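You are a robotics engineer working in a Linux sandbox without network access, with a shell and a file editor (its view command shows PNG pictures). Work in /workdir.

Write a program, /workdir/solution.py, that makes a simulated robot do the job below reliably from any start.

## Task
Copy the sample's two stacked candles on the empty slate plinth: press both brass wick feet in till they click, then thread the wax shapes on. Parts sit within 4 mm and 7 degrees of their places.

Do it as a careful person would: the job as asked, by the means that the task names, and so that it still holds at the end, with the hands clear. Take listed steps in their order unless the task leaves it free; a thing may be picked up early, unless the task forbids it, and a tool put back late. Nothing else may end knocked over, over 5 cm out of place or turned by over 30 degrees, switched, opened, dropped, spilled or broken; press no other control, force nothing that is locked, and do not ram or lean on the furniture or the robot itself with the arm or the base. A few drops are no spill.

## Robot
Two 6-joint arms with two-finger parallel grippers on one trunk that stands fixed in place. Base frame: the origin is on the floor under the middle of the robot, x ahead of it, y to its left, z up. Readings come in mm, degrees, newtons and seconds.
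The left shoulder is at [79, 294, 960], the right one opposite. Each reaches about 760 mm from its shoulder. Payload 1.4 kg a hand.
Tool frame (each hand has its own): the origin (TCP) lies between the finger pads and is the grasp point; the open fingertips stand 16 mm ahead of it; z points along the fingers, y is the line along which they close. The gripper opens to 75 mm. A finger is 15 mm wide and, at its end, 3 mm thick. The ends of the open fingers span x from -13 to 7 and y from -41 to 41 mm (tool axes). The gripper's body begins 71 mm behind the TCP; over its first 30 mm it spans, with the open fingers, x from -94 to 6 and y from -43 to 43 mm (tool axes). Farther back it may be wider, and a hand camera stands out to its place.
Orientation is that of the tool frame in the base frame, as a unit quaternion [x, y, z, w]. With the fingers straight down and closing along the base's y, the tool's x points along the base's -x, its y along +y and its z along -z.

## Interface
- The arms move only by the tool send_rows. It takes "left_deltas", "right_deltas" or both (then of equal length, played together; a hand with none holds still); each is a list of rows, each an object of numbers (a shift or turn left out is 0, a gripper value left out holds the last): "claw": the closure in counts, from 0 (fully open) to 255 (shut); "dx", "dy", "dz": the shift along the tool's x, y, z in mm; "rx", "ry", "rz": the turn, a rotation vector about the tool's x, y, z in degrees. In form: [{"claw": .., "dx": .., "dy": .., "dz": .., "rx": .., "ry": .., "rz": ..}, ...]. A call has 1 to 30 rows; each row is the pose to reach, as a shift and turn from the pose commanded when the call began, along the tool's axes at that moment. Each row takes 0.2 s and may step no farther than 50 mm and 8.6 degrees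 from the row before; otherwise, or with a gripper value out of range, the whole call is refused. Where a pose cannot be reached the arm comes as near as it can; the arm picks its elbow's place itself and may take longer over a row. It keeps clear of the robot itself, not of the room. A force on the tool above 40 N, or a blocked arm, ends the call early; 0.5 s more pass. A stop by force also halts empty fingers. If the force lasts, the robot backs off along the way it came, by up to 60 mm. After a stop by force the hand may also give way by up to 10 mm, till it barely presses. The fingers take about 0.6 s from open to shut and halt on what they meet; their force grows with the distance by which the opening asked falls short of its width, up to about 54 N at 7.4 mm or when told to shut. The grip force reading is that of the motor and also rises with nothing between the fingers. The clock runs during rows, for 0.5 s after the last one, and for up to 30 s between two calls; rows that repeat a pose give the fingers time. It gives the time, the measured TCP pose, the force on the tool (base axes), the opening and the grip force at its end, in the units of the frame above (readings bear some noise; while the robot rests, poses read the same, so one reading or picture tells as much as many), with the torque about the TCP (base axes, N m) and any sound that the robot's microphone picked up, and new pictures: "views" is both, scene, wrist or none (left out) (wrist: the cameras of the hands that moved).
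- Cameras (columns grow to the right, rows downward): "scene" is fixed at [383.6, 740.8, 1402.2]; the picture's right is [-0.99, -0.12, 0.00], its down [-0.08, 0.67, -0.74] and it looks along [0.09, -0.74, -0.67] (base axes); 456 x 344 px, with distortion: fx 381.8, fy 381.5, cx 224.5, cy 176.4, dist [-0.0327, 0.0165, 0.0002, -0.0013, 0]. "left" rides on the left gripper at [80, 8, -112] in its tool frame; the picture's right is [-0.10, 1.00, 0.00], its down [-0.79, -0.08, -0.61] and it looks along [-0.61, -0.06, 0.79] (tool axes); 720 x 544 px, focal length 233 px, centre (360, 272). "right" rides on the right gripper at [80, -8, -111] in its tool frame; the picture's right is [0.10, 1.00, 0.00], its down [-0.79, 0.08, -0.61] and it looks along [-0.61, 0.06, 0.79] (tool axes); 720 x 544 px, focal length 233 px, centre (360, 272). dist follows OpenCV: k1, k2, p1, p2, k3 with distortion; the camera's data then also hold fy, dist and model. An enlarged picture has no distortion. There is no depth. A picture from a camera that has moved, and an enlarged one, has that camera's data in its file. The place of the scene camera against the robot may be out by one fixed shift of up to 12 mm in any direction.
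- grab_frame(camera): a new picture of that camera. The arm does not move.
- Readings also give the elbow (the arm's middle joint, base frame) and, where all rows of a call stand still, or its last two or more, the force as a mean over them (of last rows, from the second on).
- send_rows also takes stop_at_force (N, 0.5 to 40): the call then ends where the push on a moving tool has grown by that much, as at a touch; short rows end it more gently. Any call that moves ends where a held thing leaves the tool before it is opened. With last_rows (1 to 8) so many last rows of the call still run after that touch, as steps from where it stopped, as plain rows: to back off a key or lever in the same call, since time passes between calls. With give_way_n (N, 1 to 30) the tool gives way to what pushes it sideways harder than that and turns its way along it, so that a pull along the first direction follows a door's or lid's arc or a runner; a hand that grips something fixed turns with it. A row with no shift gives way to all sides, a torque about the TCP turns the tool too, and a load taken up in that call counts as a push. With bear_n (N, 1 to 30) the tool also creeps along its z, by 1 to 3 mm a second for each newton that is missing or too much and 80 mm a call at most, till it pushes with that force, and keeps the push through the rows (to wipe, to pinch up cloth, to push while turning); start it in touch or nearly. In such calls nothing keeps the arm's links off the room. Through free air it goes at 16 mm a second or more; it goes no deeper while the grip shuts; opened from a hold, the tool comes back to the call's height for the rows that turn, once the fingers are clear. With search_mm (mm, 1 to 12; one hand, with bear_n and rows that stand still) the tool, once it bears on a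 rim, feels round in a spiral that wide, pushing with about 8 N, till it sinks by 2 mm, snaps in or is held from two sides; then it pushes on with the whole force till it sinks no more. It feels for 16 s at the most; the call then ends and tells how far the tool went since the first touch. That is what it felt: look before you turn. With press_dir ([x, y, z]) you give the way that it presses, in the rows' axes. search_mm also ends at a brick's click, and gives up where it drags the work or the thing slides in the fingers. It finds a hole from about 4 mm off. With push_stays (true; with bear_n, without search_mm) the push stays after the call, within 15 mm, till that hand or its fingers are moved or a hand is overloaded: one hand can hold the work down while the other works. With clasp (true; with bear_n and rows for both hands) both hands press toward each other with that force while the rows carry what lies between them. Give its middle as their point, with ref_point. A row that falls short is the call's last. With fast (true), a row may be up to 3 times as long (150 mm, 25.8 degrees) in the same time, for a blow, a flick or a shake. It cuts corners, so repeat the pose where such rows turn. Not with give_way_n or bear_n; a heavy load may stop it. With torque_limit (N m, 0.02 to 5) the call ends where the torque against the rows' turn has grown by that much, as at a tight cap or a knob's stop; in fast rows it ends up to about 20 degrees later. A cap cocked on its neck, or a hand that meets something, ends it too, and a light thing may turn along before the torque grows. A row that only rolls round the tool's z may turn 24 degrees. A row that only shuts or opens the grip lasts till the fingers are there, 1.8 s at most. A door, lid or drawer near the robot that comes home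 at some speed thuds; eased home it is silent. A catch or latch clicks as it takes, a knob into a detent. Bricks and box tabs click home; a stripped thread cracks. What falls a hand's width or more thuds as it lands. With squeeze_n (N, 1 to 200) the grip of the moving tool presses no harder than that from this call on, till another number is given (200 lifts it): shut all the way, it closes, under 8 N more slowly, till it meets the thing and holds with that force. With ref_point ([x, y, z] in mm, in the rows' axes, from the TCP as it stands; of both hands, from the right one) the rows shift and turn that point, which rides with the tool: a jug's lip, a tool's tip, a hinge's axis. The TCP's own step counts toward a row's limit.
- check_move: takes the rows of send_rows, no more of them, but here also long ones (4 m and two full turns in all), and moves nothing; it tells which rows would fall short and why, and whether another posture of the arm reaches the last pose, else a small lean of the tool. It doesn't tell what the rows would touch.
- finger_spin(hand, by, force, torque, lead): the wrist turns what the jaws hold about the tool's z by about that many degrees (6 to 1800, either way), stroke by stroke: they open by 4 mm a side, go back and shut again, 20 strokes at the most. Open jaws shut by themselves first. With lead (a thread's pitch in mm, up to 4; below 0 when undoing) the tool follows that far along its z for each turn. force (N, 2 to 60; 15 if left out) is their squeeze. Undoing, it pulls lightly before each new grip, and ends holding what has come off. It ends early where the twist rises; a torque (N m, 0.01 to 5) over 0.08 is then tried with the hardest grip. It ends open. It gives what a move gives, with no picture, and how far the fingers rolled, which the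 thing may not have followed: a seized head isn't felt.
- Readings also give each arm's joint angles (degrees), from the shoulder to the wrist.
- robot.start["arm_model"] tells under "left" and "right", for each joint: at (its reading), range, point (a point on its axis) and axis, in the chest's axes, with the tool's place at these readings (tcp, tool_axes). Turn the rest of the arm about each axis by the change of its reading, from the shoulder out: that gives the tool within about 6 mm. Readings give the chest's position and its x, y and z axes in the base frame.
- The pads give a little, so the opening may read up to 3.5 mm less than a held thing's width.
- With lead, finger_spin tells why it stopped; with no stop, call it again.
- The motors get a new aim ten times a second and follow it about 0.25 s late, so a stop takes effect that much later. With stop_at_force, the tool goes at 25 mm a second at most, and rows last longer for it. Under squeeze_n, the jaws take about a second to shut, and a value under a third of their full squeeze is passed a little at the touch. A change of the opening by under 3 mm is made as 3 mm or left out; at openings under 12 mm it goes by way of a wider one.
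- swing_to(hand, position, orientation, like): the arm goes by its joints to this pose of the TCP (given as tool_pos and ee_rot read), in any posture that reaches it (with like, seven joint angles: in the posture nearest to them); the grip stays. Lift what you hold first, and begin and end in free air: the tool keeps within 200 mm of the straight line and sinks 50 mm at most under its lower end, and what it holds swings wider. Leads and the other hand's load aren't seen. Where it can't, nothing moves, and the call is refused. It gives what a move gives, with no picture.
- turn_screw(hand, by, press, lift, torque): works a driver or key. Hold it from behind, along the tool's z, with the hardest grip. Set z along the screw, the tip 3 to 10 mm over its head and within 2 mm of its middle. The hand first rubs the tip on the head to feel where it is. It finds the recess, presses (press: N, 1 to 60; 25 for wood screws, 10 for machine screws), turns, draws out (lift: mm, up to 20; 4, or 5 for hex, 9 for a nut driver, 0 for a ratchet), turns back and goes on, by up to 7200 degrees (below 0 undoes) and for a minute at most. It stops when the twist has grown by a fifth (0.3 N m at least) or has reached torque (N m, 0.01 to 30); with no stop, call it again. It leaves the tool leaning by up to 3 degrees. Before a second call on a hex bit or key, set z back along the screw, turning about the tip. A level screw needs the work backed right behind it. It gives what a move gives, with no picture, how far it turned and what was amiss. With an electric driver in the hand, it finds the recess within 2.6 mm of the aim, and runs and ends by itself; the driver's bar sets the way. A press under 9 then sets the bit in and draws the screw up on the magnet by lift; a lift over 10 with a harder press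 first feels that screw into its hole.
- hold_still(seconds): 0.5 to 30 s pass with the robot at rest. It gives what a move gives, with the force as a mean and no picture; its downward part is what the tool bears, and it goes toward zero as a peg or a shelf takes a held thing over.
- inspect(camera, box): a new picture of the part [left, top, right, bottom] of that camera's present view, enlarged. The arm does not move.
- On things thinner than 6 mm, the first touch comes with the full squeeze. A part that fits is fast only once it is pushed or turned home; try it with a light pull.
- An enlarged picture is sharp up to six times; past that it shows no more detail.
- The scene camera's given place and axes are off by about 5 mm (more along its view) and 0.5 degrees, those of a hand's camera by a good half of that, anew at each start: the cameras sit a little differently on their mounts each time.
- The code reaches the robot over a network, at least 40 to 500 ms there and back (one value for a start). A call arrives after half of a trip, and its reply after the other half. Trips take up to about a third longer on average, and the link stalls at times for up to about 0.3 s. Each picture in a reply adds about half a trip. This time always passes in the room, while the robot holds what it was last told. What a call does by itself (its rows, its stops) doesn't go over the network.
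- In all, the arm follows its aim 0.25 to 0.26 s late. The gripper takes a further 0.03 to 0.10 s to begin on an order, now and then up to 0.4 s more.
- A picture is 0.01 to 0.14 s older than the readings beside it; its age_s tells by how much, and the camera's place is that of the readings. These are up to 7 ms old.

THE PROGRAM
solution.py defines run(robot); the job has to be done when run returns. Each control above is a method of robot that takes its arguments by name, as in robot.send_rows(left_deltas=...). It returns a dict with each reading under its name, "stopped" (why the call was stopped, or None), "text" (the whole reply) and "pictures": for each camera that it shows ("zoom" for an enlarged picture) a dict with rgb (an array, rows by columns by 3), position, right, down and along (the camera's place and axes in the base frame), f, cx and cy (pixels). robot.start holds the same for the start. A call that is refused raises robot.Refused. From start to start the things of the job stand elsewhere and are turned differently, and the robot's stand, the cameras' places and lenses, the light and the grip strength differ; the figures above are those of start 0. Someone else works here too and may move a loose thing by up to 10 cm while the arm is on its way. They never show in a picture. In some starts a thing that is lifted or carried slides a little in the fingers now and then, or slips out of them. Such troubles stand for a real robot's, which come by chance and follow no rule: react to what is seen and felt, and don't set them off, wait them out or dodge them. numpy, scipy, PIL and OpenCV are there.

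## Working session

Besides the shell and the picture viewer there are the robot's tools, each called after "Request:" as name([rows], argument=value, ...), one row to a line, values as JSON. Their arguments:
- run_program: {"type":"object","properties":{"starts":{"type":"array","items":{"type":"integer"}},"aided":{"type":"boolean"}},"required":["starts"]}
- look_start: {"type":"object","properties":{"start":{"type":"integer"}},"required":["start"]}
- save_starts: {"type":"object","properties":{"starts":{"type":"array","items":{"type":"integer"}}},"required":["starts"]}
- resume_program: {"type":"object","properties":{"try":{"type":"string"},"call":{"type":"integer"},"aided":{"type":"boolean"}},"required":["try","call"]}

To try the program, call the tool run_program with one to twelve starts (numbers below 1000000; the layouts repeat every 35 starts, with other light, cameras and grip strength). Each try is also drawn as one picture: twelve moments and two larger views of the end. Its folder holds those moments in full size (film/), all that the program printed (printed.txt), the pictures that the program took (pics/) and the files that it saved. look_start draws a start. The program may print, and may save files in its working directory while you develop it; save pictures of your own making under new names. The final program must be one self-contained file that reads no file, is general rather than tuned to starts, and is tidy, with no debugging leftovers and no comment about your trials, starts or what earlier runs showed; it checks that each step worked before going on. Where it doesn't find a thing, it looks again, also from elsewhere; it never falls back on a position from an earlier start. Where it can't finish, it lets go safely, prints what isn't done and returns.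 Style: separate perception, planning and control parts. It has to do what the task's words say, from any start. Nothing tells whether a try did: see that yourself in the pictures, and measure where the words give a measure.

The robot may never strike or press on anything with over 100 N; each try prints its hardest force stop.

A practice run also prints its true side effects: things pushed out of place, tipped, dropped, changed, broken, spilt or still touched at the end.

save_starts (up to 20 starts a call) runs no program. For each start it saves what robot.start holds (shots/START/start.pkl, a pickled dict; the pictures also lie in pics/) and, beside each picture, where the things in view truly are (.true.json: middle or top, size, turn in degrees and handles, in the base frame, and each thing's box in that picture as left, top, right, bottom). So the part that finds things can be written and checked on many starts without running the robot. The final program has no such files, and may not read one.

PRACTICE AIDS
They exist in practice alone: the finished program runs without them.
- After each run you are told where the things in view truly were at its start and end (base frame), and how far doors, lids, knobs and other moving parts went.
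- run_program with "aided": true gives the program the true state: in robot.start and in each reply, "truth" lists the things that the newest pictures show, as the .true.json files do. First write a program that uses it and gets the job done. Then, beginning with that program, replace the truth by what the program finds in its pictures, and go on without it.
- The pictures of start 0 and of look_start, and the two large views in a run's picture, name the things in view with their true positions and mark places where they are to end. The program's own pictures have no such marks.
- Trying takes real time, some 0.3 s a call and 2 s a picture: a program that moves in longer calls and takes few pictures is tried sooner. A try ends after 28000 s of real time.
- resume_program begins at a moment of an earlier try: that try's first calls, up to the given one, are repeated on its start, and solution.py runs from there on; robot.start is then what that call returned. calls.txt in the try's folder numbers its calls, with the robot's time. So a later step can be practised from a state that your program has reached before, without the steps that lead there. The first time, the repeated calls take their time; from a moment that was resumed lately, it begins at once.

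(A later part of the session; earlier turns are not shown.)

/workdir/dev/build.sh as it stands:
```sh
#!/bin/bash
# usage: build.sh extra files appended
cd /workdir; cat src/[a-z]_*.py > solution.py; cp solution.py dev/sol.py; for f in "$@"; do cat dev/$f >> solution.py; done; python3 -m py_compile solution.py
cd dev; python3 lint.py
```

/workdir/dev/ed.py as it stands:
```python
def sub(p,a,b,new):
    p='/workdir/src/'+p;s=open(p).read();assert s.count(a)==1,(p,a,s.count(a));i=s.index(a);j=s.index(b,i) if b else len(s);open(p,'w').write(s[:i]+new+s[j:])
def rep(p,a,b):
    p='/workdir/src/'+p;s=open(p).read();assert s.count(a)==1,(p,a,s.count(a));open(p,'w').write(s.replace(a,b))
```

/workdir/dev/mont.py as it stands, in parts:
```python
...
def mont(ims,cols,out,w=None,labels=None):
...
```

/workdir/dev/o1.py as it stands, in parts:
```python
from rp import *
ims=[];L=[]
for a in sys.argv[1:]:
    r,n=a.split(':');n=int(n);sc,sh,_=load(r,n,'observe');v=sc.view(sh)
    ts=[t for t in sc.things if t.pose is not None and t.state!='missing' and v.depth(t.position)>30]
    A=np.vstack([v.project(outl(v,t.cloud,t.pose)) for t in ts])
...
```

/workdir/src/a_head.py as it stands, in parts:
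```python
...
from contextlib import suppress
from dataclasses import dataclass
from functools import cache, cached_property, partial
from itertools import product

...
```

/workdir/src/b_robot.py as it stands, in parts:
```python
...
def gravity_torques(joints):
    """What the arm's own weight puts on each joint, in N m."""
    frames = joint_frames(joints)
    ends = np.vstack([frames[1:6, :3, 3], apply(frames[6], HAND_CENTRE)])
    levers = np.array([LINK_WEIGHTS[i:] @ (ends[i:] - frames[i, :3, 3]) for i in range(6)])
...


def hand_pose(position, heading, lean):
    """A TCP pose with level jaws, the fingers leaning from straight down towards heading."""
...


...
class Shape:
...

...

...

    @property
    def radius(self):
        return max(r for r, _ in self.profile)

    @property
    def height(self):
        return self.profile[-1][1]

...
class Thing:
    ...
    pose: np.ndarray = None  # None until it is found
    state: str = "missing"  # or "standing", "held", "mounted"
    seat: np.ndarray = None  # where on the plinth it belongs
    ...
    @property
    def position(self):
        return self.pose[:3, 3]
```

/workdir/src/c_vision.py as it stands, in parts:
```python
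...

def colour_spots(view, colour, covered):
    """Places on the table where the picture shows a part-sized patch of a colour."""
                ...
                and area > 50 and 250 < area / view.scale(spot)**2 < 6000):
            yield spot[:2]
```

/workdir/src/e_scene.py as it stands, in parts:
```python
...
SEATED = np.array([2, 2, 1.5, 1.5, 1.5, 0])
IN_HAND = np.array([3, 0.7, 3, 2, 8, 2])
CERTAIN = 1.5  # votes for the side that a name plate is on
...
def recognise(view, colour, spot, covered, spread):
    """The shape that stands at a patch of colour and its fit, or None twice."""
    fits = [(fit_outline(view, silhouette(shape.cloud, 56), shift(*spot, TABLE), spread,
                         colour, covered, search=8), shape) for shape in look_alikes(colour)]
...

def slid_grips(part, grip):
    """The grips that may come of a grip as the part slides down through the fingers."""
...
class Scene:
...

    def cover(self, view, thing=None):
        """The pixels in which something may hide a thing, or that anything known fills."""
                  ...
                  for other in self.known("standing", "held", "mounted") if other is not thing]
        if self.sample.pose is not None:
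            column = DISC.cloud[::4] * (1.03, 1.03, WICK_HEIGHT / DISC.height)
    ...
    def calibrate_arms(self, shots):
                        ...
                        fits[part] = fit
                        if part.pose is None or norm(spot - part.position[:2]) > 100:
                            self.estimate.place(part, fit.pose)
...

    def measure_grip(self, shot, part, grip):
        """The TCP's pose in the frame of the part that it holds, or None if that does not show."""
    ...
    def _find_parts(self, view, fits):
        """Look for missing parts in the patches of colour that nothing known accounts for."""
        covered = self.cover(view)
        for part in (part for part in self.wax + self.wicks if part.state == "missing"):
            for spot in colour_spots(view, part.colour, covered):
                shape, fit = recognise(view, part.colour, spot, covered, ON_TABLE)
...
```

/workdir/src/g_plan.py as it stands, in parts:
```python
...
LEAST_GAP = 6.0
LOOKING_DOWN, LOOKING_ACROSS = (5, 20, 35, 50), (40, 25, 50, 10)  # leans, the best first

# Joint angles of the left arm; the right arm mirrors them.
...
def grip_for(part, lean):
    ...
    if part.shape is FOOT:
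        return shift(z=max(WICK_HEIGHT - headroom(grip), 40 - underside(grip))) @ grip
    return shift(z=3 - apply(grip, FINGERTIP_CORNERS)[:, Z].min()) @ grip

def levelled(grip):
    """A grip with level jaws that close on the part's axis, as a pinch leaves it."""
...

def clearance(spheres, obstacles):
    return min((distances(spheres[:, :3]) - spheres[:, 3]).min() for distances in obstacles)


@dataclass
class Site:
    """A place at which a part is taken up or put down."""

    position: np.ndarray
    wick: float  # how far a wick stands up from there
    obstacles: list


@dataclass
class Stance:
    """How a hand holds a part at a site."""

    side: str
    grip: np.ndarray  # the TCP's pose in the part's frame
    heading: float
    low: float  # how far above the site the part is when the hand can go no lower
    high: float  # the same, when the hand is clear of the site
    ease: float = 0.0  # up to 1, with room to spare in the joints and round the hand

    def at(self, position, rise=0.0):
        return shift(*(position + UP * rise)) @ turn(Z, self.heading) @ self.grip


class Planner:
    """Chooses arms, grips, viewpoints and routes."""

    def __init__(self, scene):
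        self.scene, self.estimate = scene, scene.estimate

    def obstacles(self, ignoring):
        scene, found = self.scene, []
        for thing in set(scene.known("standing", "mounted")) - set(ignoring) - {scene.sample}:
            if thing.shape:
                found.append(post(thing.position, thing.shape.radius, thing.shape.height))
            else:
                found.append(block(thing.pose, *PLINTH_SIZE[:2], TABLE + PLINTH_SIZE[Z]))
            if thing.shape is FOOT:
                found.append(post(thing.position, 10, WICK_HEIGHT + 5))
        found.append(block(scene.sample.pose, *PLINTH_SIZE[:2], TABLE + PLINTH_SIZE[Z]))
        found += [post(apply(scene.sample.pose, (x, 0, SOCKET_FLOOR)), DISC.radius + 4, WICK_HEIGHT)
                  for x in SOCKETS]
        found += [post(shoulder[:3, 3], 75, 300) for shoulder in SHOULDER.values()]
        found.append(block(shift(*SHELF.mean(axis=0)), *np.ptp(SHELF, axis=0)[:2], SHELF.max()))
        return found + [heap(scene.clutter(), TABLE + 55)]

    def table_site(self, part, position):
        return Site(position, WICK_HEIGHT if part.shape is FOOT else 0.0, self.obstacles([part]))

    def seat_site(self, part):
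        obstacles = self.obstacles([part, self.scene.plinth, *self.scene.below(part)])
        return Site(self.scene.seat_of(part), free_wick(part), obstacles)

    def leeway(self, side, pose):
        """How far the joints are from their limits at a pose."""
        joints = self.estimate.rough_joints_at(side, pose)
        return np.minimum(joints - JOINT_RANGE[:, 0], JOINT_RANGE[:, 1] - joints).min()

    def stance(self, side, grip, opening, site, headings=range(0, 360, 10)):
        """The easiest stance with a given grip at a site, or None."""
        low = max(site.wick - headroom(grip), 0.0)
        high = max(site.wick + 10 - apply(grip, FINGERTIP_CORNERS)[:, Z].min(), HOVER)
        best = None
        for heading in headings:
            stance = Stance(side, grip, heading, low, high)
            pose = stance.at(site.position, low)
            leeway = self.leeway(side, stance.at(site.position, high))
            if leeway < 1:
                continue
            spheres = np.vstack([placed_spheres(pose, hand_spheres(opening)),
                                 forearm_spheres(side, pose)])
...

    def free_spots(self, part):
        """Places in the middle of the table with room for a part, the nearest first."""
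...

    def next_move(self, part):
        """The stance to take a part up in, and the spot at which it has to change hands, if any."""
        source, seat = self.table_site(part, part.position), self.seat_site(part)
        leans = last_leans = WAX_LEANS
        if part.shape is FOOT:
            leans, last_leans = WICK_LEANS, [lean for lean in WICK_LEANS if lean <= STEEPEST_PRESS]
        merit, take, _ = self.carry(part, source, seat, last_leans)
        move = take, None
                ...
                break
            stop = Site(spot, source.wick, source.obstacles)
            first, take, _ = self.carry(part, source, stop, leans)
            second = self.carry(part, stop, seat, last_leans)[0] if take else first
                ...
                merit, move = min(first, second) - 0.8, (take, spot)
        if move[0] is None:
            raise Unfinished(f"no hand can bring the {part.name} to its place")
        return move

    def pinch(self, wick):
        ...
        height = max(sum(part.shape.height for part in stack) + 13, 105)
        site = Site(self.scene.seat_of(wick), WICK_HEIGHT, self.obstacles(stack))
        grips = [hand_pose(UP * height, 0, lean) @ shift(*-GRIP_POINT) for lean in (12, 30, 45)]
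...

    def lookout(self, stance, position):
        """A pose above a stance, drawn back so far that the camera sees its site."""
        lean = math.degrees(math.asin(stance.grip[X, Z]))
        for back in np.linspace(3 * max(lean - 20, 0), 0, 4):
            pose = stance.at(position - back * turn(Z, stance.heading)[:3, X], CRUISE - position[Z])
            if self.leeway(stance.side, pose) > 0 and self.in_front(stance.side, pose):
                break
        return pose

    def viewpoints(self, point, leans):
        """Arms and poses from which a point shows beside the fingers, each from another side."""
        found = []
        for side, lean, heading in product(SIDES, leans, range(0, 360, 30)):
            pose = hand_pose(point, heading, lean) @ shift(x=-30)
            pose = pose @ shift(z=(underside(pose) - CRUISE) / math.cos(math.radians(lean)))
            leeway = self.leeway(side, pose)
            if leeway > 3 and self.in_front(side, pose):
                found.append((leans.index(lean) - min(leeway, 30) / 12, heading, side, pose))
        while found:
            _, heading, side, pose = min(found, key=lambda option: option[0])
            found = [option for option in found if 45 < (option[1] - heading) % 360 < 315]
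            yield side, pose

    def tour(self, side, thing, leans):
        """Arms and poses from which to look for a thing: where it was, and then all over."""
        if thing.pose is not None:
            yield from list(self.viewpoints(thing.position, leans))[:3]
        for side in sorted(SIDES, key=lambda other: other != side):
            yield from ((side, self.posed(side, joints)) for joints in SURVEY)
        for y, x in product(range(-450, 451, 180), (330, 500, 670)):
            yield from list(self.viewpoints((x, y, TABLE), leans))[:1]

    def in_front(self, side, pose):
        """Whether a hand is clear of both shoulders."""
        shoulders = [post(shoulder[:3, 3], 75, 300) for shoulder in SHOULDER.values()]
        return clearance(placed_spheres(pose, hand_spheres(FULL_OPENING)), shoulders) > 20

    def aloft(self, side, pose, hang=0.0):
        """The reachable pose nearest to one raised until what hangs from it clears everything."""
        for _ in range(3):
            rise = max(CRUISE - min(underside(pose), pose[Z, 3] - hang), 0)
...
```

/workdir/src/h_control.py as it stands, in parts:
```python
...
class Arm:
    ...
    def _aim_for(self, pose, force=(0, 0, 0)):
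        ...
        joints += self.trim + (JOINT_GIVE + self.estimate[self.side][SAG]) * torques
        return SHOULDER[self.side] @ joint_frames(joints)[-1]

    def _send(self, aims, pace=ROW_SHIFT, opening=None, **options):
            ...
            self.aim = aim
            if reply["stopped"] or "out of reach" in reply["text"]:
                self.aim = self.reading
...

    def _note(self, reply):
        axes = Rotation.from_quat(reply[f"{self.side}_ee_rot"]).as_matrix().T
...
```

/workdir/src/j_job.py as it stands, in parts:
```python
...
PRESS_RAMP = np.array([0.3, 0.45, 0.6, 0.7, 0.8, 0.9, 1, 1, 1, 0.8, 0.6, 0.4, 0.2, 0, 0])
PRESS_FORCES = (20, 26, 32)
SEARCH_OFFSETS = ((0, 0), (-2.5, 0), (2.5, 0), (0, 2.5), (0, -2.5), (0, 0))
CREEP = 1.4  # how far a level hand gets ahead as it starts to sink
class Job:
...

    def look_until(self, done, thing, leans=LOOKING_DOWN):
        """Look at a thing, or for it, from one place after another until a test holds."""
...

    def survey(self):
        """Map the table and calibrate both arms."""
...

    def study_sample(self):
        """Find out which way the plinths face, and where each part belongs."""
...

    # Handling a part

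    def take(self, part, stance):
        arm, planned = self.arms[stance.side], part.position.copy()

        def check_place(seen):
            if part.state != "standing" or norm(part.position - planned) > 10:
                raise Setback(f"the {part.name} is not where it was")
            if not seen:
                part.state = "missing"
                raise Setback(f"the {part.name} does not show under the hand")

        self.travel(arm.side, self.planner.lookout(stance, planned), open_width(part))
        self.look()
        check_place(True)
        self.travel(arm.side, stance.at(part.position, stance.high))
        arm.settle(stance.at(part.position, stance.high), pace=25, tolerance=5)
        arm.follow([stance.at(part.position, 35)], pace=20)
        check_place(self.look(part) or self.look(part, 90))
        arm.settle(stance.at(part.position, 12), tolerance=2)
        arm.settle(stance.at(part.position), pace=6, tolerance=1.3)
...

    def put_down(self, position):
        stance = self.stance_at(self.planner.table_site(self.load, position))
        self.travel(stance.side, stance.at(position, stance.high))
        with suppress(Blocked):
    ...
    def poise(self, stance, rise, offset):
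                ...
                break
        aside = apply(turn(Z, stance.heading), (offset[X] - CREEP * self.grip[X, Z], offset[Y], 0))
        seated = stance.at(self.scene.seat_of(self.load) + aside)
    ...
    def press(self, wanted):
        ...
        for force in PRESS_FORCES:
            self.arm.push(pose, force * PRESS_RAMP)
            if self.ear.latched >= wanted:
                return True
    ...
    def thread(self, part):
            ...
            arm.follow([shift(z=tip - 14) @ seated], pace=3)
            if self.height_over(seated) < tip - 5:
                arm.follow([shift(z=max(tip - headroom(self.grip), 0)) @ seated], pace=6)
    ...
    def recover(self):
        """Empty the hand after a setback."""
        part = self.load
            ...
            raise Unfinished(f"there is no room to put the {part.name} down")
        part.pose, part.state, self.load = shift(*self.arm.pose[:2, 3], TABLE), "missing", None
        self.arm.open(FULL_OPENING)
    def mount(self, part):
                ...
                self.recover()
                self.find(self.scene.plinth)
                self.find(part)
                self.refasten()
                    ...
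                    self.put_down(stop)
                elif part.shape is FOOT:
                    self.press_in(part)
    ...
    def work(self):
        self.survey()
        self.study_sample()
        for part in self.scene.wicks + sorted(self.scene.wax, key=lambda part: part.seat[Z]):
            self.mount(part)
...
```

```bash
cd /workdir/dev; S=520 C=3 python3 o1.py 21.25:129 21.25:133 21.25:141 21.27:245 21.27:250 21.27:421;  awk '$1>=100 && $1<=122' ../runs/021_start25/log.txt | cut -c1-130 | grep -v settle; python3 - <<'E'
from rp import *
for r,n,w in (('21.25',129,'wick'),('21.27',250,'orange'),('21.27',327,'orange'),('21.27',354,'orange'),('21.27',421,'orange')):
    sc,sh,_=load(r,n);print([t for t in sh.truth if w in t['name']])
E
```

```text
 102  248.1   look #102 right f799 n=1 0.1s
 108  254.1   close 1.5
 109  255.7   stance h110 low 0 ease 0.89
 110  257.2    HEARD thud stopped in row 6 (right hand): the held thing left the tool; the commanded pose is now the measured one
 110  257.2 SETBACK stopped in row 6 (right hand): the held thing left the tool; the commanded pose is now the measured one
 111  257.9   close 0.0
 117  280.9   look #117 left f233 n=10 P 0.3s
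 119  284.9   look #119 left f233 n=8 P 0.3s
 121  291.3   look #121 left f233 n=8 P 0.2s
[{'name': 'footed wick', 'centre': [448.0, 155.0, 762.0], 'size': [44.0, 44.0, 142.0], 'yaw': -127.0, 'tilt': 90, 'foot_top_z': [732.0, 791.0]}, {'name': 'footed wick', 'centre': [269.0, -46.0, 826.0], 'size': [44.0, 44.0, 142.0], 'yaw': -150.0, 'tilt': 0, 'foot_top_z': [755.0, 897.0]}]
[{'name': 'orange wax ball', 'centre': [423.0, -291.0, 759.0], 'size': [38.0, 38.0, 30.0], 'yaw': 42.0, 'tilt': 123, 'foot_top_z': [729.0, 789.0]}]
[{'name': 'orange wax ball', 'centre': [366.0, 165.0, 758.0], 'size': [38.0, 38.0, 30.0], 'yaw': 5.0, 'tilt': 71, 'foot_top_z': [728.0, 789.0]}]
[{'name': 'orange wax ball', 'centre': [441.0, 123.0, 759.0], 'size': [38.0, 38.0, 30.0], 'yaw': 59.0, 'tilt': 57, 'foot_top_z': [732.0, 785.0]}]
[{'name': 'orange wax ball', 'centre': [406.0, 155.0, 759.0], 'size': [38.0, 38.0, 30.0], 'yaw': -131.0, 'tilt': 84, 'foot_top_z': [736.0, 782.0]}]
```

View /workdir/dev/a.png

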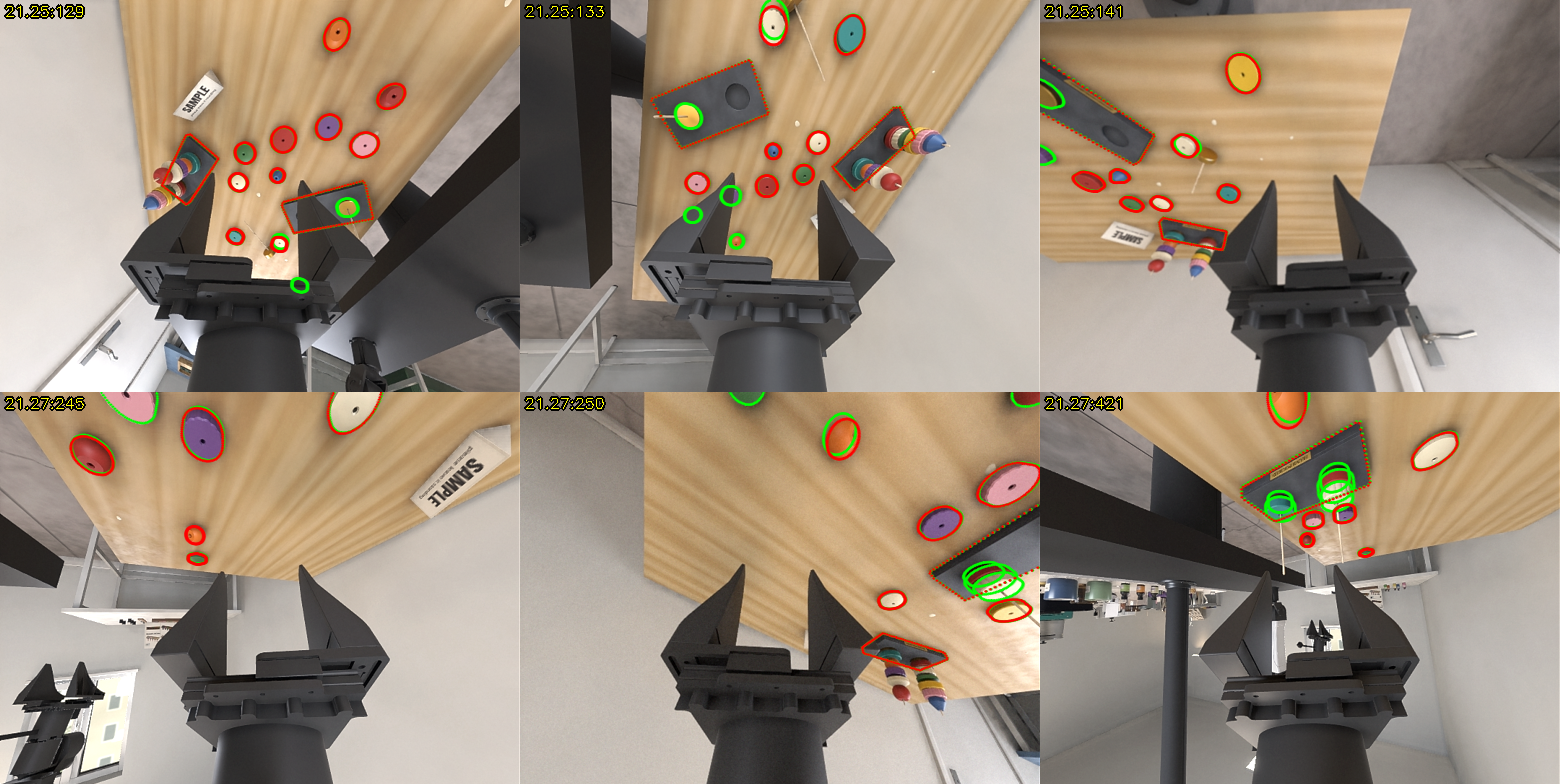

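```bash
cd /workdir; cp -r src dev/src_021; cd dev; cat > e.py <<'E'
from ed import *
# --- robot, parts
rep('b_robot.py','''def hand_pose(position''','''def joint_torques(joints, force):
    """What each joint exerts for a force at the TCP, in N m."""
    frames = joint_frames(joints)
    return np.cross(joint_axes(frames), frames[6, :3, 3] - frames[:6, :3, 3]) @ force / 1000


def hand_pose(position''')
rep('b_robot.py','# or "standing", "held", "mounted"','# or "standing" (on the table), "fallen", "held", "mounted"')
rep('b_robot.py','''    def position(self):
        return self.pose[:3, 3]
''','''    def position(self):
        return footing(self.cloud, self.pose)


def footing(cloud, pose):
    """The point under a cloud's middle that is level with its lowest point."""
    points = apply(pose, cloud)
    return np.r_[points[:, :2].mean(axis=0), points[:, Z].min()]


def resting(part, tilt):
    """The pose of a part that is tilted towards x and rests over the origin."""
    return shift(*-footing(part.cloud, turn(Y, tilt))) @ turn(Y, tilt)
''')
# --- vision
rep('c_vision.py','''            yield spot[:2]
''','''            yield spot
''')
rep('c_vision.py','''def colour_spots(view''','''def axis_evidence(view, part, pose):
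    """How plainly, from 0 to 1, a part's hole or wick shows where a pose puts it."""
    sight = unit(pose[:3, 3] - view.eye)
    aside = unit(np.cross(pose[:3, Z], sight))
    if part.shape is FOOT:
        lengths = np.arange(8, 50, 3)[:, None]
        lines = [apply(pose, UP * (FOOT.height + lengths)) + aside * (offset + slant * lengths)
                 for offset, slant in product((-1, 0, 1), np.linspace(-0.12, 0.12, 9))]
        left, middle, right = (view.sample(view.project(np.array(lines) + aside * step))
                               for step in (-3, 0, 3))
        ridge = np.sqrt(np.maximum(((middle - left) * (middle - right)).sum(axis=2), 0))
        return min(np.median(ridge, axis=1).max() / 0.08, 1)
    face = apply(pose, UP * part.shape.height * (pose[:3, Z] @ sight < 0))
    angles = np.linspace(0, math.tau, 12, endpoint=False)[:, None]
    ring = np.cos(angles) * aside + np.sin(angles) * np.cross(pose[:3, Z], aside)
    hole, rim = (view.sample(view.project(face + radius * ring)).max(axis=1) for radius in (1.5, 5.5))
    return np.clip(2.5 * (1 - hole.mean() / np.median(rim)), 0, 1)


def colour_spots(view''')
# --- scene
rep('e_scene.py','shift(*spot, TABLE), spread,','shift(*spot[:2], TABLE), spread,')
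rep('e_scene.py','norm(spot - part.position[:2]) > 100','norm(spot - part.position) > 100')
rep('e_scene.py','IN_HAND = ','ANY_WAY_UP = np.array([15, 15, 15, 6, 6, 6])\nIN_HAND = ')
rep('e_scene.py','''def slid_grips(part''','''def fit_any_way_up(view, part, spot):
    """The best fit of a part that may have fallen over, with its middle in line with a spot."""
    outline, pixel = outline_of(part), view.project(spot)

    def ranked(guesses, search):
        fits = (fit_outline(view, outline, guess, ANY_WAY_UP, part.colour, search=search)
                for guess in guesses)
        return sorted(filter(None, fits), key=lambda fit: (
            fit.scatter / view.scale(spot) - 0.1 * axis_evidence(view, part, fit.pose)))

    guesses = []
    for tilt in range(0, 181 if part.shape in (CONE, FOOT) else 91, 15):
        count = max(round(24 * math.sin(math.radians(tilt))), 1)
        height = apply(resting(part, tilt), part.cloud)[:, Z].mean()
        place = view.on_level(pixel, TABLE + 5 + height)
        if place is not None:
            guesses += [shift(*place - UP * height) @ turn(Z, 360 * i / count) @ resting(part, tilt)
                        for i in range(count)]
    return next(iter(ranked([fit.pose for fit in ranked(guesses, 10)[:12]], 4)), None)


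def slid_grips(part''')
sub('e_scene.py','    def cover(self','        if self.sample.pose is not None:','''    def cover(self, view, thing=None, plinths=True):
        """The pixels in which something may hide a thing, or that anything known fills."""
        clouds = [apply(other.pose, other.cloud) for other in self.things
                  if other.state != "missing" and other is not thing and (plinths or other.shape)]
''')
rep('e_scene.py','''    def measure_grip(self''','''    def leads(self, shot, part):
        """The likeliest places in a shot at which a missing part may lie."""
        view = self.view(shot)
        last = view.eye if part.pose is None else part.position
        spots = colour_spots(view, part.colour, self.cover(view, plinths=False))
        return sorted(spots, key=lambda spot: norm(spot - last))[:3]

    def examine(self, shot, part, spot):
        """Find out from a close shot whether a part lies at a spot, and which way up."""
        view = self.view(shot)
        fit = fit_any_way_up(view, part, spot)
        if not fit or min(fit.seen, fit.support) < 0.75:
            return False
        rise = footing(part.cloud, fit.pose)[Z] - TABLE
        if rise < -7 or colour_share(view, apply(fit.pose, part.cloud), part.colour, view.hand) < 0.3:
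            return False
        part.pose, part.state = fit.pose, "fallen"
        if rise < 7 and lean_of(fit.pose) < (20 if part.shape is BALL else 8):
            self.estimate.place(part, shift(*part.position))
        return True

    def measure_grip(self''')
sub('e_scene.py','''        """Look for missing parts in the patches''','            for spot in colour_spots(view, part.colour, covered):','''        """Look for parts not yet seen in the patches of colour that nothing known accounts for."""
        covered = self.cover(view)
        for part in (part for part in self.wax + self.wicks if part.pose is None):
''')
# --- planning
rep('g_plan.py','LOOKING_DOWN, LOOKING_ACROSS = (5, 20, 35, 50), (40, 25, 50, 10)  # leans, the best first\n','''RIGHTING_LEANS = range(-36, 55, 9)
PRESS_FORCES = (20, 26, 32)
HEADINGS = tuple(turn(Z, heading) for heading in range(0, 360, 10))
''')
rep('j_job.py','PRESS_FORCES = (20, 26, 32)\n','')
sub('g_plan.py','        return shift(z=max(WICK_HEIGHT - headroom(grip), 40','def levelled','''        height = min(max(WICK_HEIGHT - headroom(grip), 40 - underside(grip)), 85)
    else:
        height = max(3 - apply(grip, FINGERTIP_CORNERS)[:, Z].min(), 9)
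    return shift(z=height) @ grip


''')
sub('g_plan.py','def clearance(spheres','    def obstacles(self','''def clearance(spheres, obstacles):
    return min((distances(spheres[:, :3]) - spheres[:, 3]).min() for distances in obstacles)


OWN_BODY = [block(shift(*SHELF.mean(axis=0)), *np.ptp(SHELF, axis=0)[:2], SHELF.max()),
            *(post(shoulder[:3, 3], 75, 300) for shoulder in SHOULDER.values())]


def off_body(pose):
    """How far an open hand at a pose is from the robot's own body."""
    return clearance(placed_spheres(pose, hand_spheres(FULL_OPENING)), OWN_BODY)


def joint_leeway(joints):
    return np.minimum(joints - JOINT_RANGE[:, 0], JOINT_RANGE[:, 1] - joints).min()


@dataclass
class Site:
    """A place at which a part is taken up or put down."""

    position: np.ndarray
    wick: float  # how far a wick stands up from there
    obstacles: list
    attitudes: tuple = HEADINGS  # the ways in which the part's frame may lie there
    force: float = 0.0  # how hard the part has to be pressed down there


@dataclass
class Stance:
    """How a hand holds a part at a site."""

    side: str
    grip: np.ndarray  # the TCP's pose in the part's frame
    attitude: np.ndarray
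    low: float  # how far above the site the part is when the hand can go no lower
    high: float  # the same, when the hand is clear of the site
    ease: float = 0.0  # up to 1, with room to spare in the joints and round the hand

    def at(self, position, rise=0.0):
        return shift(*(position + UP * rise)) @ self.attitude @ self.grip


class Planner:
    """Chooses arms, grips, viewpoints and routes."""

    def __init__(self, scene):
        self.scene, self.estimate = scene, scene.estimate
        self.tried = []  # the parts and the stances chosen for them so far

''')
sub('g_plan.py','    def obstacles(self','    def free_spots(','''    def obstacles(self, ignoring):
        scene, found = self.scene, []
        for thing in {scene.sample, *scene.known("standing", "fallen", "mounted")} - set(ignoring):
            points = apply(thing.pose, thing.cloud) - thing.position
            if thing.shape:
                found.append(post(thing.position, norm(points[:, :2]).max(), points[:, Z].max()))
            else:
                found.append(block(thing.pose, *PLINTH_SIZE[:2], TABLE + PLINTH_SIZE[Z]))
            if thing.shape is FOOT:
                found.append(post(apply(thing.pose, UP * WICK_HEIGHT), 10, 5))
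        found += [post(apply(scene.sample.pose, (x, 0, SOCKET_FLOOR)), DISC.radius + 4, WICK_HEIGHT)
                  for x in SOCKETS]
        return found + OWN_BODY + [heap(scene.clutter(), TABLE + 55)]

    def table_site(self, part, position):
        return Site(position, WICK_HEIGHT if part.shape is FOOT else 0.0, self.obstacles([part]))

    def seat_site(self, part):
        obstacles = self.obstacles([part, self.scene.plinth, *self.scene.below(part)])
        return Site(self.scene.seat_of(part), free_wick(part), obstacles,
                    force=PRESS_FORCES[1] * (part.shape is FOOT))

    def leeway(self, side, pose):
        """How far the joints are from their limits at a pose."""
        return joint_leeway(self.estimate.rough_joints_at(side, pose))

    def can_press(self, side, pose, force):
        """Whether the robot takes the command under which it presses down at a pose."""
        joints = self.estimate.rough_joints_at(side, pose)
        joints += JOINT_GIVE * joint_torques(joints, -force * UP)
        return joint_leeway(joints) > -3 and off_body(SHOULDER[side] @ joint_frames(joints)[-1]) > 3

    def stance(self, side, grip, opening, site):
        """The easiest stance with a given grip at a site, or None."""
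        low = max(site.wick - headroom(grip), 0.0)
        high = max(site.wick + 10 - apply(grip, FINGERTIP_CORNERS)[:, Z].min(), HOVER)
        best = None
        for attitude in site.attitudes:
            stance = Stance(side, grip, attitude, low, high)
            pose = stance.at(site.position, low)
            leeway = self.leeway(side, stance.at(site.position, high))
            if leeway < 1:
                continue
            spheres = np.vstack([placed_spheres(pose, hand_spheres(opening)),
                                 forearm_spheres(side, pose)])
            room = min(min(leeway, self.leeway(side, pose)) / 10,
                       (clearance(spheres, site.obstacles) - LEAST_GAP) / 18, 1)
            twist = abs(self.estimate.rough_joints_at(side, pose)[4:]).sum()
            stance.ease = room * (1 - twist / 1000)
            if stance.ease > (best.ease if best else 0) and self.can_press(side, pose, site.force):
                best = stance
        return best

    def staleness(self, part, stance):
        """What speaks against a stance because one like it was chosen for a part before."""
        return 0.15 * sum(other is part and earlier.side == stance.side
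                          and np.allclose(earlier.grip, stance.grip)
                          for other, earlier in self.tried)

    def carry(self, part, source, target, leans):
        """The merit of the best way to carry a part between two sites, and its first stance."""
        best = (-np.inf, None)
        for side, lean in product(SIDES, leans):
            grip = grip_for(part, lean)
            put = self.stance(side, grip, open_width(part), target)
            take = put and self.stance(side, grip, open_width(part), source)
            if take:
                merit = (min(take.ease, put.ease) - put.low / 50 - (put.low > GENTLE_DROP)
                         - abs(lean - 15) / 300 - max(lean - 45, 0) / 18)
                best = max(best, (merit - self.staleness(part, take), take), key=itemgetter(0))
        return best

''')
sub('g_plan.py','    def next_move(','        leans = last_leans','''    def resting_place(self, side, part, grip):
        """A free spot for a held part and the stance there, as nearly upright as can be."""
        site, spots = self.table_site(part, None), self.free_spots(part)
        for tilt in sorted(range(-150, 151, 6), key=abs):
            pose = resting(part, tilt) @ grip
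            if underside(pose) > min(apply(pose, FINGERTIP_CORNERS)[:, Z].min() - 2, 4):
                site.attitudes = [heading @ resting(part, tilt) for heading in HEADINGS]
                for site.position in spots[:40]:
                    stance = self.stance(side, grip, open_width(part), site)
                    if stance and stance.ease > 0.3:
                        return site.position, stance
        raise Unfinished(f"there is no room to put the {part.name} down")

    def next_move(self, part):
        """The stance to take a part up in, and the spot at which it has to change hands, if any."""
        stance, stop = (self.righting(part), None) if part.state == "fallen" else self.relay(part)
        if stance is None:
            raise Unfinished(f"no hand can bring the {part.name} to its place")
        self.tried.append((part, stance))
        return stance, stop

    def righting(self, part):
        """The stance in which to take a fallen part so that it can be turned upright."""
        beneath = [thing for thing in self.scene.known("standing", "mounted")
                   if thing.position[Z] + thing.height < part.position[Z] + 8]
        lying = [shift(*-part.position) @ part.pose @ spin for spin in HEADINGS]
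        site = Site(part.position, 0.0, self.obstacles([part, *beneath]),
                    [attitude for attitude in lying if abs(attitude[Z, Y]) < 0.15])
        best = (-np.inf, None)
        for side, attitude, lean in product(SIDES, site.attitudes, RIGHTING_LEANS):
            upright = lean + math.degrees(math.atan2(-attitude[Z, X], attitude[Z, Z]))
            stance = self.stance(side, grip_for(part, upright), open_width(part),
                                 replace(site, attitudes=[attitude]))
            if stance:
                merit = (min(stance.ease, 0.6) - self.staleness(part, stance)
                         - max(abs(upright - 10) - 35, 0) / 60 - abs(lean - 10) / 200)
                best = max(best, (merit, stance), key=itemgetter(0))
        return best[1]

    def relay(self, part):
        """The stance to take a standing part up in, and the spot for changing hands, if any."""
        source, seat = self.table_site(part, part.position), self.seat_site(part)
''')
rep('g_plan.py','merit, take, _ = self.carry','merit, take = self.carry')
rep('g_plan.py','first, take, _ = self.carry','first, take = self.carry')
rep('g_plan.py','stop = Site(spot, source.wick, source.obstacles)','stop = replace(source, position=spot)')
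rep('g_plan.py','''        if move[0] is None:
            raise Unfinished(f"no hand can bring the {part.name} to its place")
''','')
rep('g_plan.py','site = Site(self.scene.seat_of(wick), WICK_HEIGHT, self.obstacles(stack))','site = replace(self.seat_site(wick), obstacles=self.obstacles(stack))')
sub('g_plan.py','    def lookout(','    def aloft(','''    def lookout(self, stance, position):
        """A pose above a stance, drawn back so far that the camera sees its site."""
        above = stance.at(position, CRUISE - position[Z])
        lean = math.degrees(math.asin(-above[Z, X]))
        for back in np.linspace(3 * max(lean - 20, 0), 0, 4):
            pose = shift(*back * unit(above[:2, X])) @ above
            if self.leeway(stance.side, pose) > 0 and off_body(pose) > 20:
                break
        return pose

    def viewpoints(self, point, wishes):
        """Arms and poses that show a point, each from another place, near some wished-for ones."""
        found = []
        for side, lean, heading, aside in product(SIDES, (5, 20, 35, 50), range(0, 360, 30),
                                                  (0, -150, 150)):
            pose = hand_pose(point, heading, lean) @ shift(-30, aside)
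            pose = pose @ shift(z=(underside(pose) - CRUISE) / math.cos(math.radians(lean)))
            leeway, eye = self.leeway(side, pose), self.estimate.camera_pose(side, pose)[:3, 3]
            if leeway > 3 and off_body(pose) > 20:
                found.append((norm(wishes - eye).min() - 3 * min(leeway, 20), eye, side, pose))
        while found:
            _, eye, side, pose = min(found, key=itemgetter(0))
            found = [option for option in found if norm(option[1] - eye) > 80]
            yield side, pose

    def broadsides(self, plinth):
        """Arms and poses that show the long sides of a plinth."""
        wishes = apply(plinth.pose, lattice((0,), (-280, 280), (220,)))
        return islice(self.viewpoints(plinth.position, wishes), 8)

    def tour(self, side, thing):
        """Arms and poses from which to look for a thing: where it was, and then all over."""
        if thing.pose is not None:
            yield from islice(self.viewpoints(thing.position, thing.position + 280 * UP), 3)
        for side in sorted(SIDES, key=lambda other: other != side):
            yield from ((side, self.posed(side, joints)) for joints in SURVEY)
        for point in lattice(range(-450, 451, 180), (330, 500, 670), (TABLE,))[:, [Y, X, Z]]:
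            yield from islice(self.viewpoints(point, point + 280 * UP), 1)

''')
rep('a_head.py','from dataclasses import dataclass','from dataclasses import dataclass, replace')
rep('a_head.py','from itertools import product','from itertools import islice, product\nfrom operator import itemgetter')
rep('a_head.py','cache, cached_property, partial','cache, cached_property')
# --- control
sub('h_control.py','        frames = joint_frames(joints)\n        torques','        return SHOULDER[self.side] @ joint_frames(joints)[-1]','''        joints += (JOINT_GIVE + self.estimate[self.side][SAG]) * joint_torques(joints, force)
''')
sub('h_control.py','            if reply["stopped"] or "out of reach"','    def _note(self','''            if reply["stopped"]:
                self.aim = self.reading
                raise Setback(reply["stopped"])
            if "out of reach" in reply["text"]:
                self._stay(reply)
                raise Setback("a pose was out of reach")

    def _stay(self, reply):
        """Command the pose that the arm has got to."""
        self.aim = self.reading
        with suppress(self.robot.Refused):
            self._note(self.robot.swing_to(
                hand=self.side, position=reply[f"{self.side}_tool_pos"],
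                orientation=reply[f"{self.side}_ee_rot"], like=reply[f"{self.side}_joint angles"]))

''')
# --- job
sub('j_job.py','    def look_until(','    def survey(','''    def examine(self, part, spot):
        return self.scene.examine(self.arm.shot(self.arm.box_round([spot], 65)), part, spot)

    def find(self, thing):
        """Look for a missing thing from here, and then from one place after another."""
        tour = self.planner.tour(self.arm.side, thing)
        while thing.state == "missing":
            shot = self.arm.shot(FULL_BOX)
            self.scene.observe(shot)
            if thing.state != "missing" or thing.shape and any(
                    self.examine(thing, spot) for spot in self.scene.leads(shot, thing)):
                return
            viewpoint = next(tour, None)
            if viewpoint is None:
                raise Unfinished(f"the {thing.name} is nowhere to be seen")
            self.travel(*viewpoint)

''')
sub('j_job.py','    def study_sample(','    # Handling a part','''    def study(self, plinth):
        """Find out which way a plinth faces and, from the sample, where each part belongs."""
        scene = self.scene
        self.find(plinth)
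        unread = plinth is scene.sample
        for viewpoint in self.planner.broadsides(plinth):
            if scene.plate_votes[plinth] >= CERTAIN and not unread:
                return
            self.travel(*viewpoint)
            self.look(plinth)
            if unread:
                box = self.arm.box_round(scene.sample_axes(), 35)
                unread = not scene.read_sample(self.arm.shot(box))
        if scene.plate_votes[plinth] < CERTAIN / 2 or unread:
            raise Unfinished(f"the {plinth.name} cannot be made out")

''')
sub('j_job.py','    def take(self','        arm.settle(stance.at(part.position, 12)','''    def take(self, part, stance):
        arm, state, planned = self.arms[stance.side], part.state, part.pose

        def check_place(seen):
            if not seen:
                part.state = "missing"
            moved, tipped = norm((part.pose - planned)[:3, [3, Z]].T)
            if part.state != state or moved > 12 or tipped > 0.5:
                raise Setback(f"the {part.name} is not where it was")

        self.travel(arm.side, self.planner.lookout(stance, part.position), open_width(part))
        self.look()
        check_place(state != "fallen" or self.examine(part, part.middle))
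        self.travel(arm.side, stance.at(part.position, stance.high))
        arm.settle(stance.at(part.position, stance.high), pace=25, tolerance=5)
        arm.follow([stance.at(part.position, 35)], pace=20)
        check_place(state == "fallen" or self.look(part) or self.look(part, 90))
''')
rep('b_robot.py','''    @property
    def position(self):''','''    @property
    def middle(self):
        return apply(self.pose, self.cloud.mean(axis=0))

    @property
    def position(self):''')
sub('j_job.py','    def put_down(self','        self.travel(stance.side, stance.at(position, stance.high))','''    def put_down(self, position, stance):
''')
rep('j_job.py','aside = apply(turn(Z, stance.heading), (','aside = apply(stance.attitude, (')
rep('j_job.py','''            self.arm.push(pose, force * PRESS_RAMP)
''','''            with suppress(Setback):
                self.arm.push(pose, force * PRESS_RAMP)
''')
rep('j_job.py','if self.height_over(seated) < tip - 5:','if self.height_over(seated) < tip - 5 and norm((arm.pose - seated)[:2, 3]) < 6:')
sub('j_job.py','        """Empty the hand after a setback."""','        part.pose, part.state, self.load = shift(*self.arm','''        """Empty the hand: put its part down upright, or note that it has fallen out."""
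        part = self.load
        if part is None:
            return
        self.arm.close(part)
        if self.holding():
            return self.put_down(*self.planner.resting_place(self.arm.side, part, self.grip))
''')
sub('j_job.py','                self.find(self.scene.plinth)\n','                elif part.shape is FOOT:','''                for thing in (self.scene.plinth, part, *self.scene.wicks, *self.scene.wax):
                    self.find(thing)
                self.refasten()
                if part.state == "mounted":
                    return
                fallen = part.state == "fallen"
                stance, stop = self.planner.next_move(part)
                self.take(part, stance)
                if fallen:
                    self.recover()
                elif stop is not None:
                    self.put_down(stop, self.stance_at(self.planner.table_site(part, stop)))
''')
rep('j_job.py','''        self.study_sample()
''','''        self.study(self.scene.sample)
        self.study(self.scene.plinth)
        for wick in self.scene.wicks:
            self.find(wick)
        self.planner.assign_sockets()
''')
E
python3 e.py; ./build.sh; cat p1.py; awk '$1>=375 && $1<=400' ../runs/021_start27/log.txt | grep over;  awk '$1>=440' ../runs/021_start27/log.txt | grep over
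```

```text
long 563 102
long 1021 102
from sol import *
from truth import *
import time,sys
L=['red disc','cream rosette','green saucer','yellow disc','pink rosette','blue cone'],['teal disc','orange ball','purple rosette','cream saucer','red ball']
def make(s):
    d=start(s);sc=Scene({k:camera_mount(d,k) for k in SIDES});N={t.name:t for t in sc.things};wk=list(sc.wicks)
    sc.estimate.place(sc.sample,shift(800,150,740)@turn(Z,-90));sc.seen[:]=sc.explained[:]=True
    for t in truth(s):
        n=t['name'].replace(' wax','').replace(' slate','').replace('finished ','');P=shift(*t['centre'][:2],740)@turn(Z,[v for k,v in t.items() if 'turn' in k or 'yaw' in k][0])
        if n=='sample sign': sc.explained&=~(abs(apply(invert(P),GRID))<(65,30,9)).all(2)
        else: sc.estimate.place(wk.pop() if 'wick' in n else N[n],P)
    for x,l in zip(SOCKETS,L):
        h=29
        for n in l: N[n].seat=np.array([x,0,h]);h+=N[n].shape.height
    return sc
if __name__=='__main__':
  for s in map(int,sys.argv[1:]) if sys.argv[1:] else range(35):
    sc=make(s);pl=Planner(sc);t0=time.time();out=[]
    ws=sorted([w for w in sc.wicks if w.pose is not None],key=lambda w:w.position[1])
    for w,x in zip(ws,sorted(SOCKETS,key=lambda x:x*sc.plinth.pose[1,0])): w.seat=np.array([x,0,15.])
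    for p in ws+sorted(sc.wax,key=lambda p:p.seat[2]):
        if p.pose is None: out.append('?')
        else:
          o=''
          for k in range(3):
            try: st,spot=pl.next_move(p)
            except Unfinished: o+='FAIL'+str(p.position[:2]);break
            put=pl.stance(st.side,st.grip,open_width(p),pl.seat_site(p) if spot is None else pl.table_site(p,spot));e=min(st.ease,put.ease)
            o+=f"{st.side[0]}{math.degrees(math.asin(st.grip[0,2])):.0f}"+(f"d{put.low:.0f}" if put.low>0.5 else '')+(f"e{e:.1f}" if e<0.45 else '')
            if spot is None: break
            o+='>';p.pose=shift(*spot)
          out.append(o)
        p.pose=shift(*sc.seat_of(p));p.state='mounted'
    print(s,*out,f'{time.time()-t0:.0f}s')
 378  726.3   over [ -0.1  -0.8 114.7]
 384  733.2   over [  1.   -0.4 113.7]
 391  741.0   over [  5.6   4.2 105.1]
 445  871.3   over [  5.    1.5 110.4]
 456  882.9   over [ -2.9  -5.  105.7]
```

```bash
cd /workdir/dev; cat > e.py <<'E'
from ed import *
rep('j_job.py','[:2, 3]) < 6:','[:2, 3]) < 4.5:')
rep('j_job.py','            if unread:\n','            if unread and scene.plate_votes[plinth] >= CERTAIN:\n')
rep('c_vision.py','''    hole, rim = (view.sample(view.project(face + radius * ring)).max(axis=1) for radius in (1.5, 5.5))''','''    hole, rim = (view.sample(view.project(face + r * ring)).max(axis=1) for r in (1.5, 5.5))''')
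rep('e_scene.py','''        if rise < -7 or colour_share(view, apply(fit.pose, part.cloud), part.colour, view.hand) < 0.3:''','''        share = colour_share(view, apply(fit.pose, part.cloud), part.colour, view.hand)
        if rise < -7 or share < 0.3:''')
E
python3 e.py; ./build.sh; cat > x1.py <<'E'
from rp import *
import time
np.set_printoptions(precision=2,suppress=True,linewidth=200)
def tn(t): return t['name'].replace(' wax','')
ims=[];L=[]
for r in sys.argv[1:]:
  lg=open(rdir(r)+'/log.txt').read().split('\n');cur=None
  for l in lg:
    if '==' in l: cur=l.split('==')[1].strip()
    if 'look #' in l: last=int(l.split()[0])
    if '  close' in l and ' 0.0' not in l[14:] and int(l.split()[0])-last<14:
        sc,sh,_=load(r,last,'observe');v=sc.view(sh)
        p=min([t for t in sc.things if t.name==cur],key=lambda t:norm(t.position-v.eye))
        if p.state!='standing': continue
        T=min([t for t in sh.truth if tn(t)==cur],key=lambda t:norm(p.position-t['centre']))
        t0=time.time();f=fit_any_way_up(v,p,p.middle+(2,-2,0))
        print(r,last,cur,'true',T['tilt'],f'fit {lean_of(f.pose):.0f} sup {f.support:.2f} seen {f.seen:.2f} sc {f.scatter/v.scale(p.middle):.2f} ax {axis_evidence(v,p,f.pose):.2f}',footing(p.cloud,f.pose)-p.position,f'{time.time()-t0:.1f}s')
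        if abs(min(T['tilt'],180-T['tilt'])-lean_of(f.pose))>8 or T['tilt']>8: ims.append(draw(v,[outl(v,p.cloud,f.pose),apply(f.pose,np.linspace(0,p.height,12)[:,None]*UP)],p.middle,40,300));L.append(f'{r}:{last}')
if ims: mont(ims,5,'a.png',labels=L)
E
OMP_NUM_THREADS=1 python3 x1.py 21.27 21.17
```

```text
21.27 47 footed wick true 0 fit 0 sup 0.98 seen 1.00 sc 0.04 ax 1.00 [ 0.81 -0.8   0.74] 1.9s
21.27 76 footed wick true 0 fit 0 sup 0.98 seen 1.00 sc 0.04 ax 1.00 [-0.38 -0.28  0.75] 1.9s
21.27 110 red disc true 0 fit 0 sup 1.00 seen 1.00 sc 0.04 ax 1.00 [-1.26 -1.13 -0.34] 1.0s
21.27 143 teal disc true 0 fit 1 sup 0.96 seen 1.00 sc 0.06 ax 1.00 [-2.72  1.12  0.18] 1.0s
21.27 163 teal disc true 0 fit 0 sup 0.98 seen 1.00 sc 0.04 ax 1.00 [1.14 0.23 0.1 ] 1.1s
21.27 196 cream rosette true 0 fit 3 sup 0.88 seen 1.00 sc 0.25 ax 1.00 [ 2.08 -0.52 -0.52] 1.1s
21.27 229 orange ball true 0 fit 2 sup 1.00 seen 1.00 sc 0.03 ax 1.00 [-3.36 -0.78 -1.08] 1.4s
21.27 254 orange ball true 123 fit 57 sup 0.98 seen 1.00 sc 0.09 ax 0.68 [-1.27 -0.96 -0.73] 1.3s
21.27 337 orange ball true 71 fit 71 sup 1.00 seen 1.00 sc 0.06 ax 0.34 [ 0.49 -0.23 -1.  ] 1.5s
21.27 360 orange ball true 57 fit 63 sup 1.00 seen 1.00 sc 0.10 ax 0.62 [-0.89  2.31 -0.32] 1.6s
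21.27 410 orange ball true 84 fit 96 sup 0.95 seen 1.00 sc 0.14 ax 0.33 [-1.43  4.05 -1.84] 0.9s
21.27 425 orange ball true 84 fit 78 sup 0.79 seen 1.00 sc 0.19 ax 0.89 [ 0.91  0.73 -1.  ] 1.6sTraceback (most recent call last):
  File "/workdir/dev/x1.py", line 17, in <module>
    print(r,last,cur,'true',T['tilt'],f'fit {lean_of(f.pose):.0f} sup {f.support:.2f} seen {f.seen:.2f} sc {f.scatter/v.scale(p.middle):.2f} ax {axis_evidence(v,p,f.pose):.2f}',footing(p.cloud,f.pose)-p.position,f'{time.time()-t0:.1f}s')
                                                     ^^^^^^
AttributeError: 'NoneType' object has no attribute 'pose'
```

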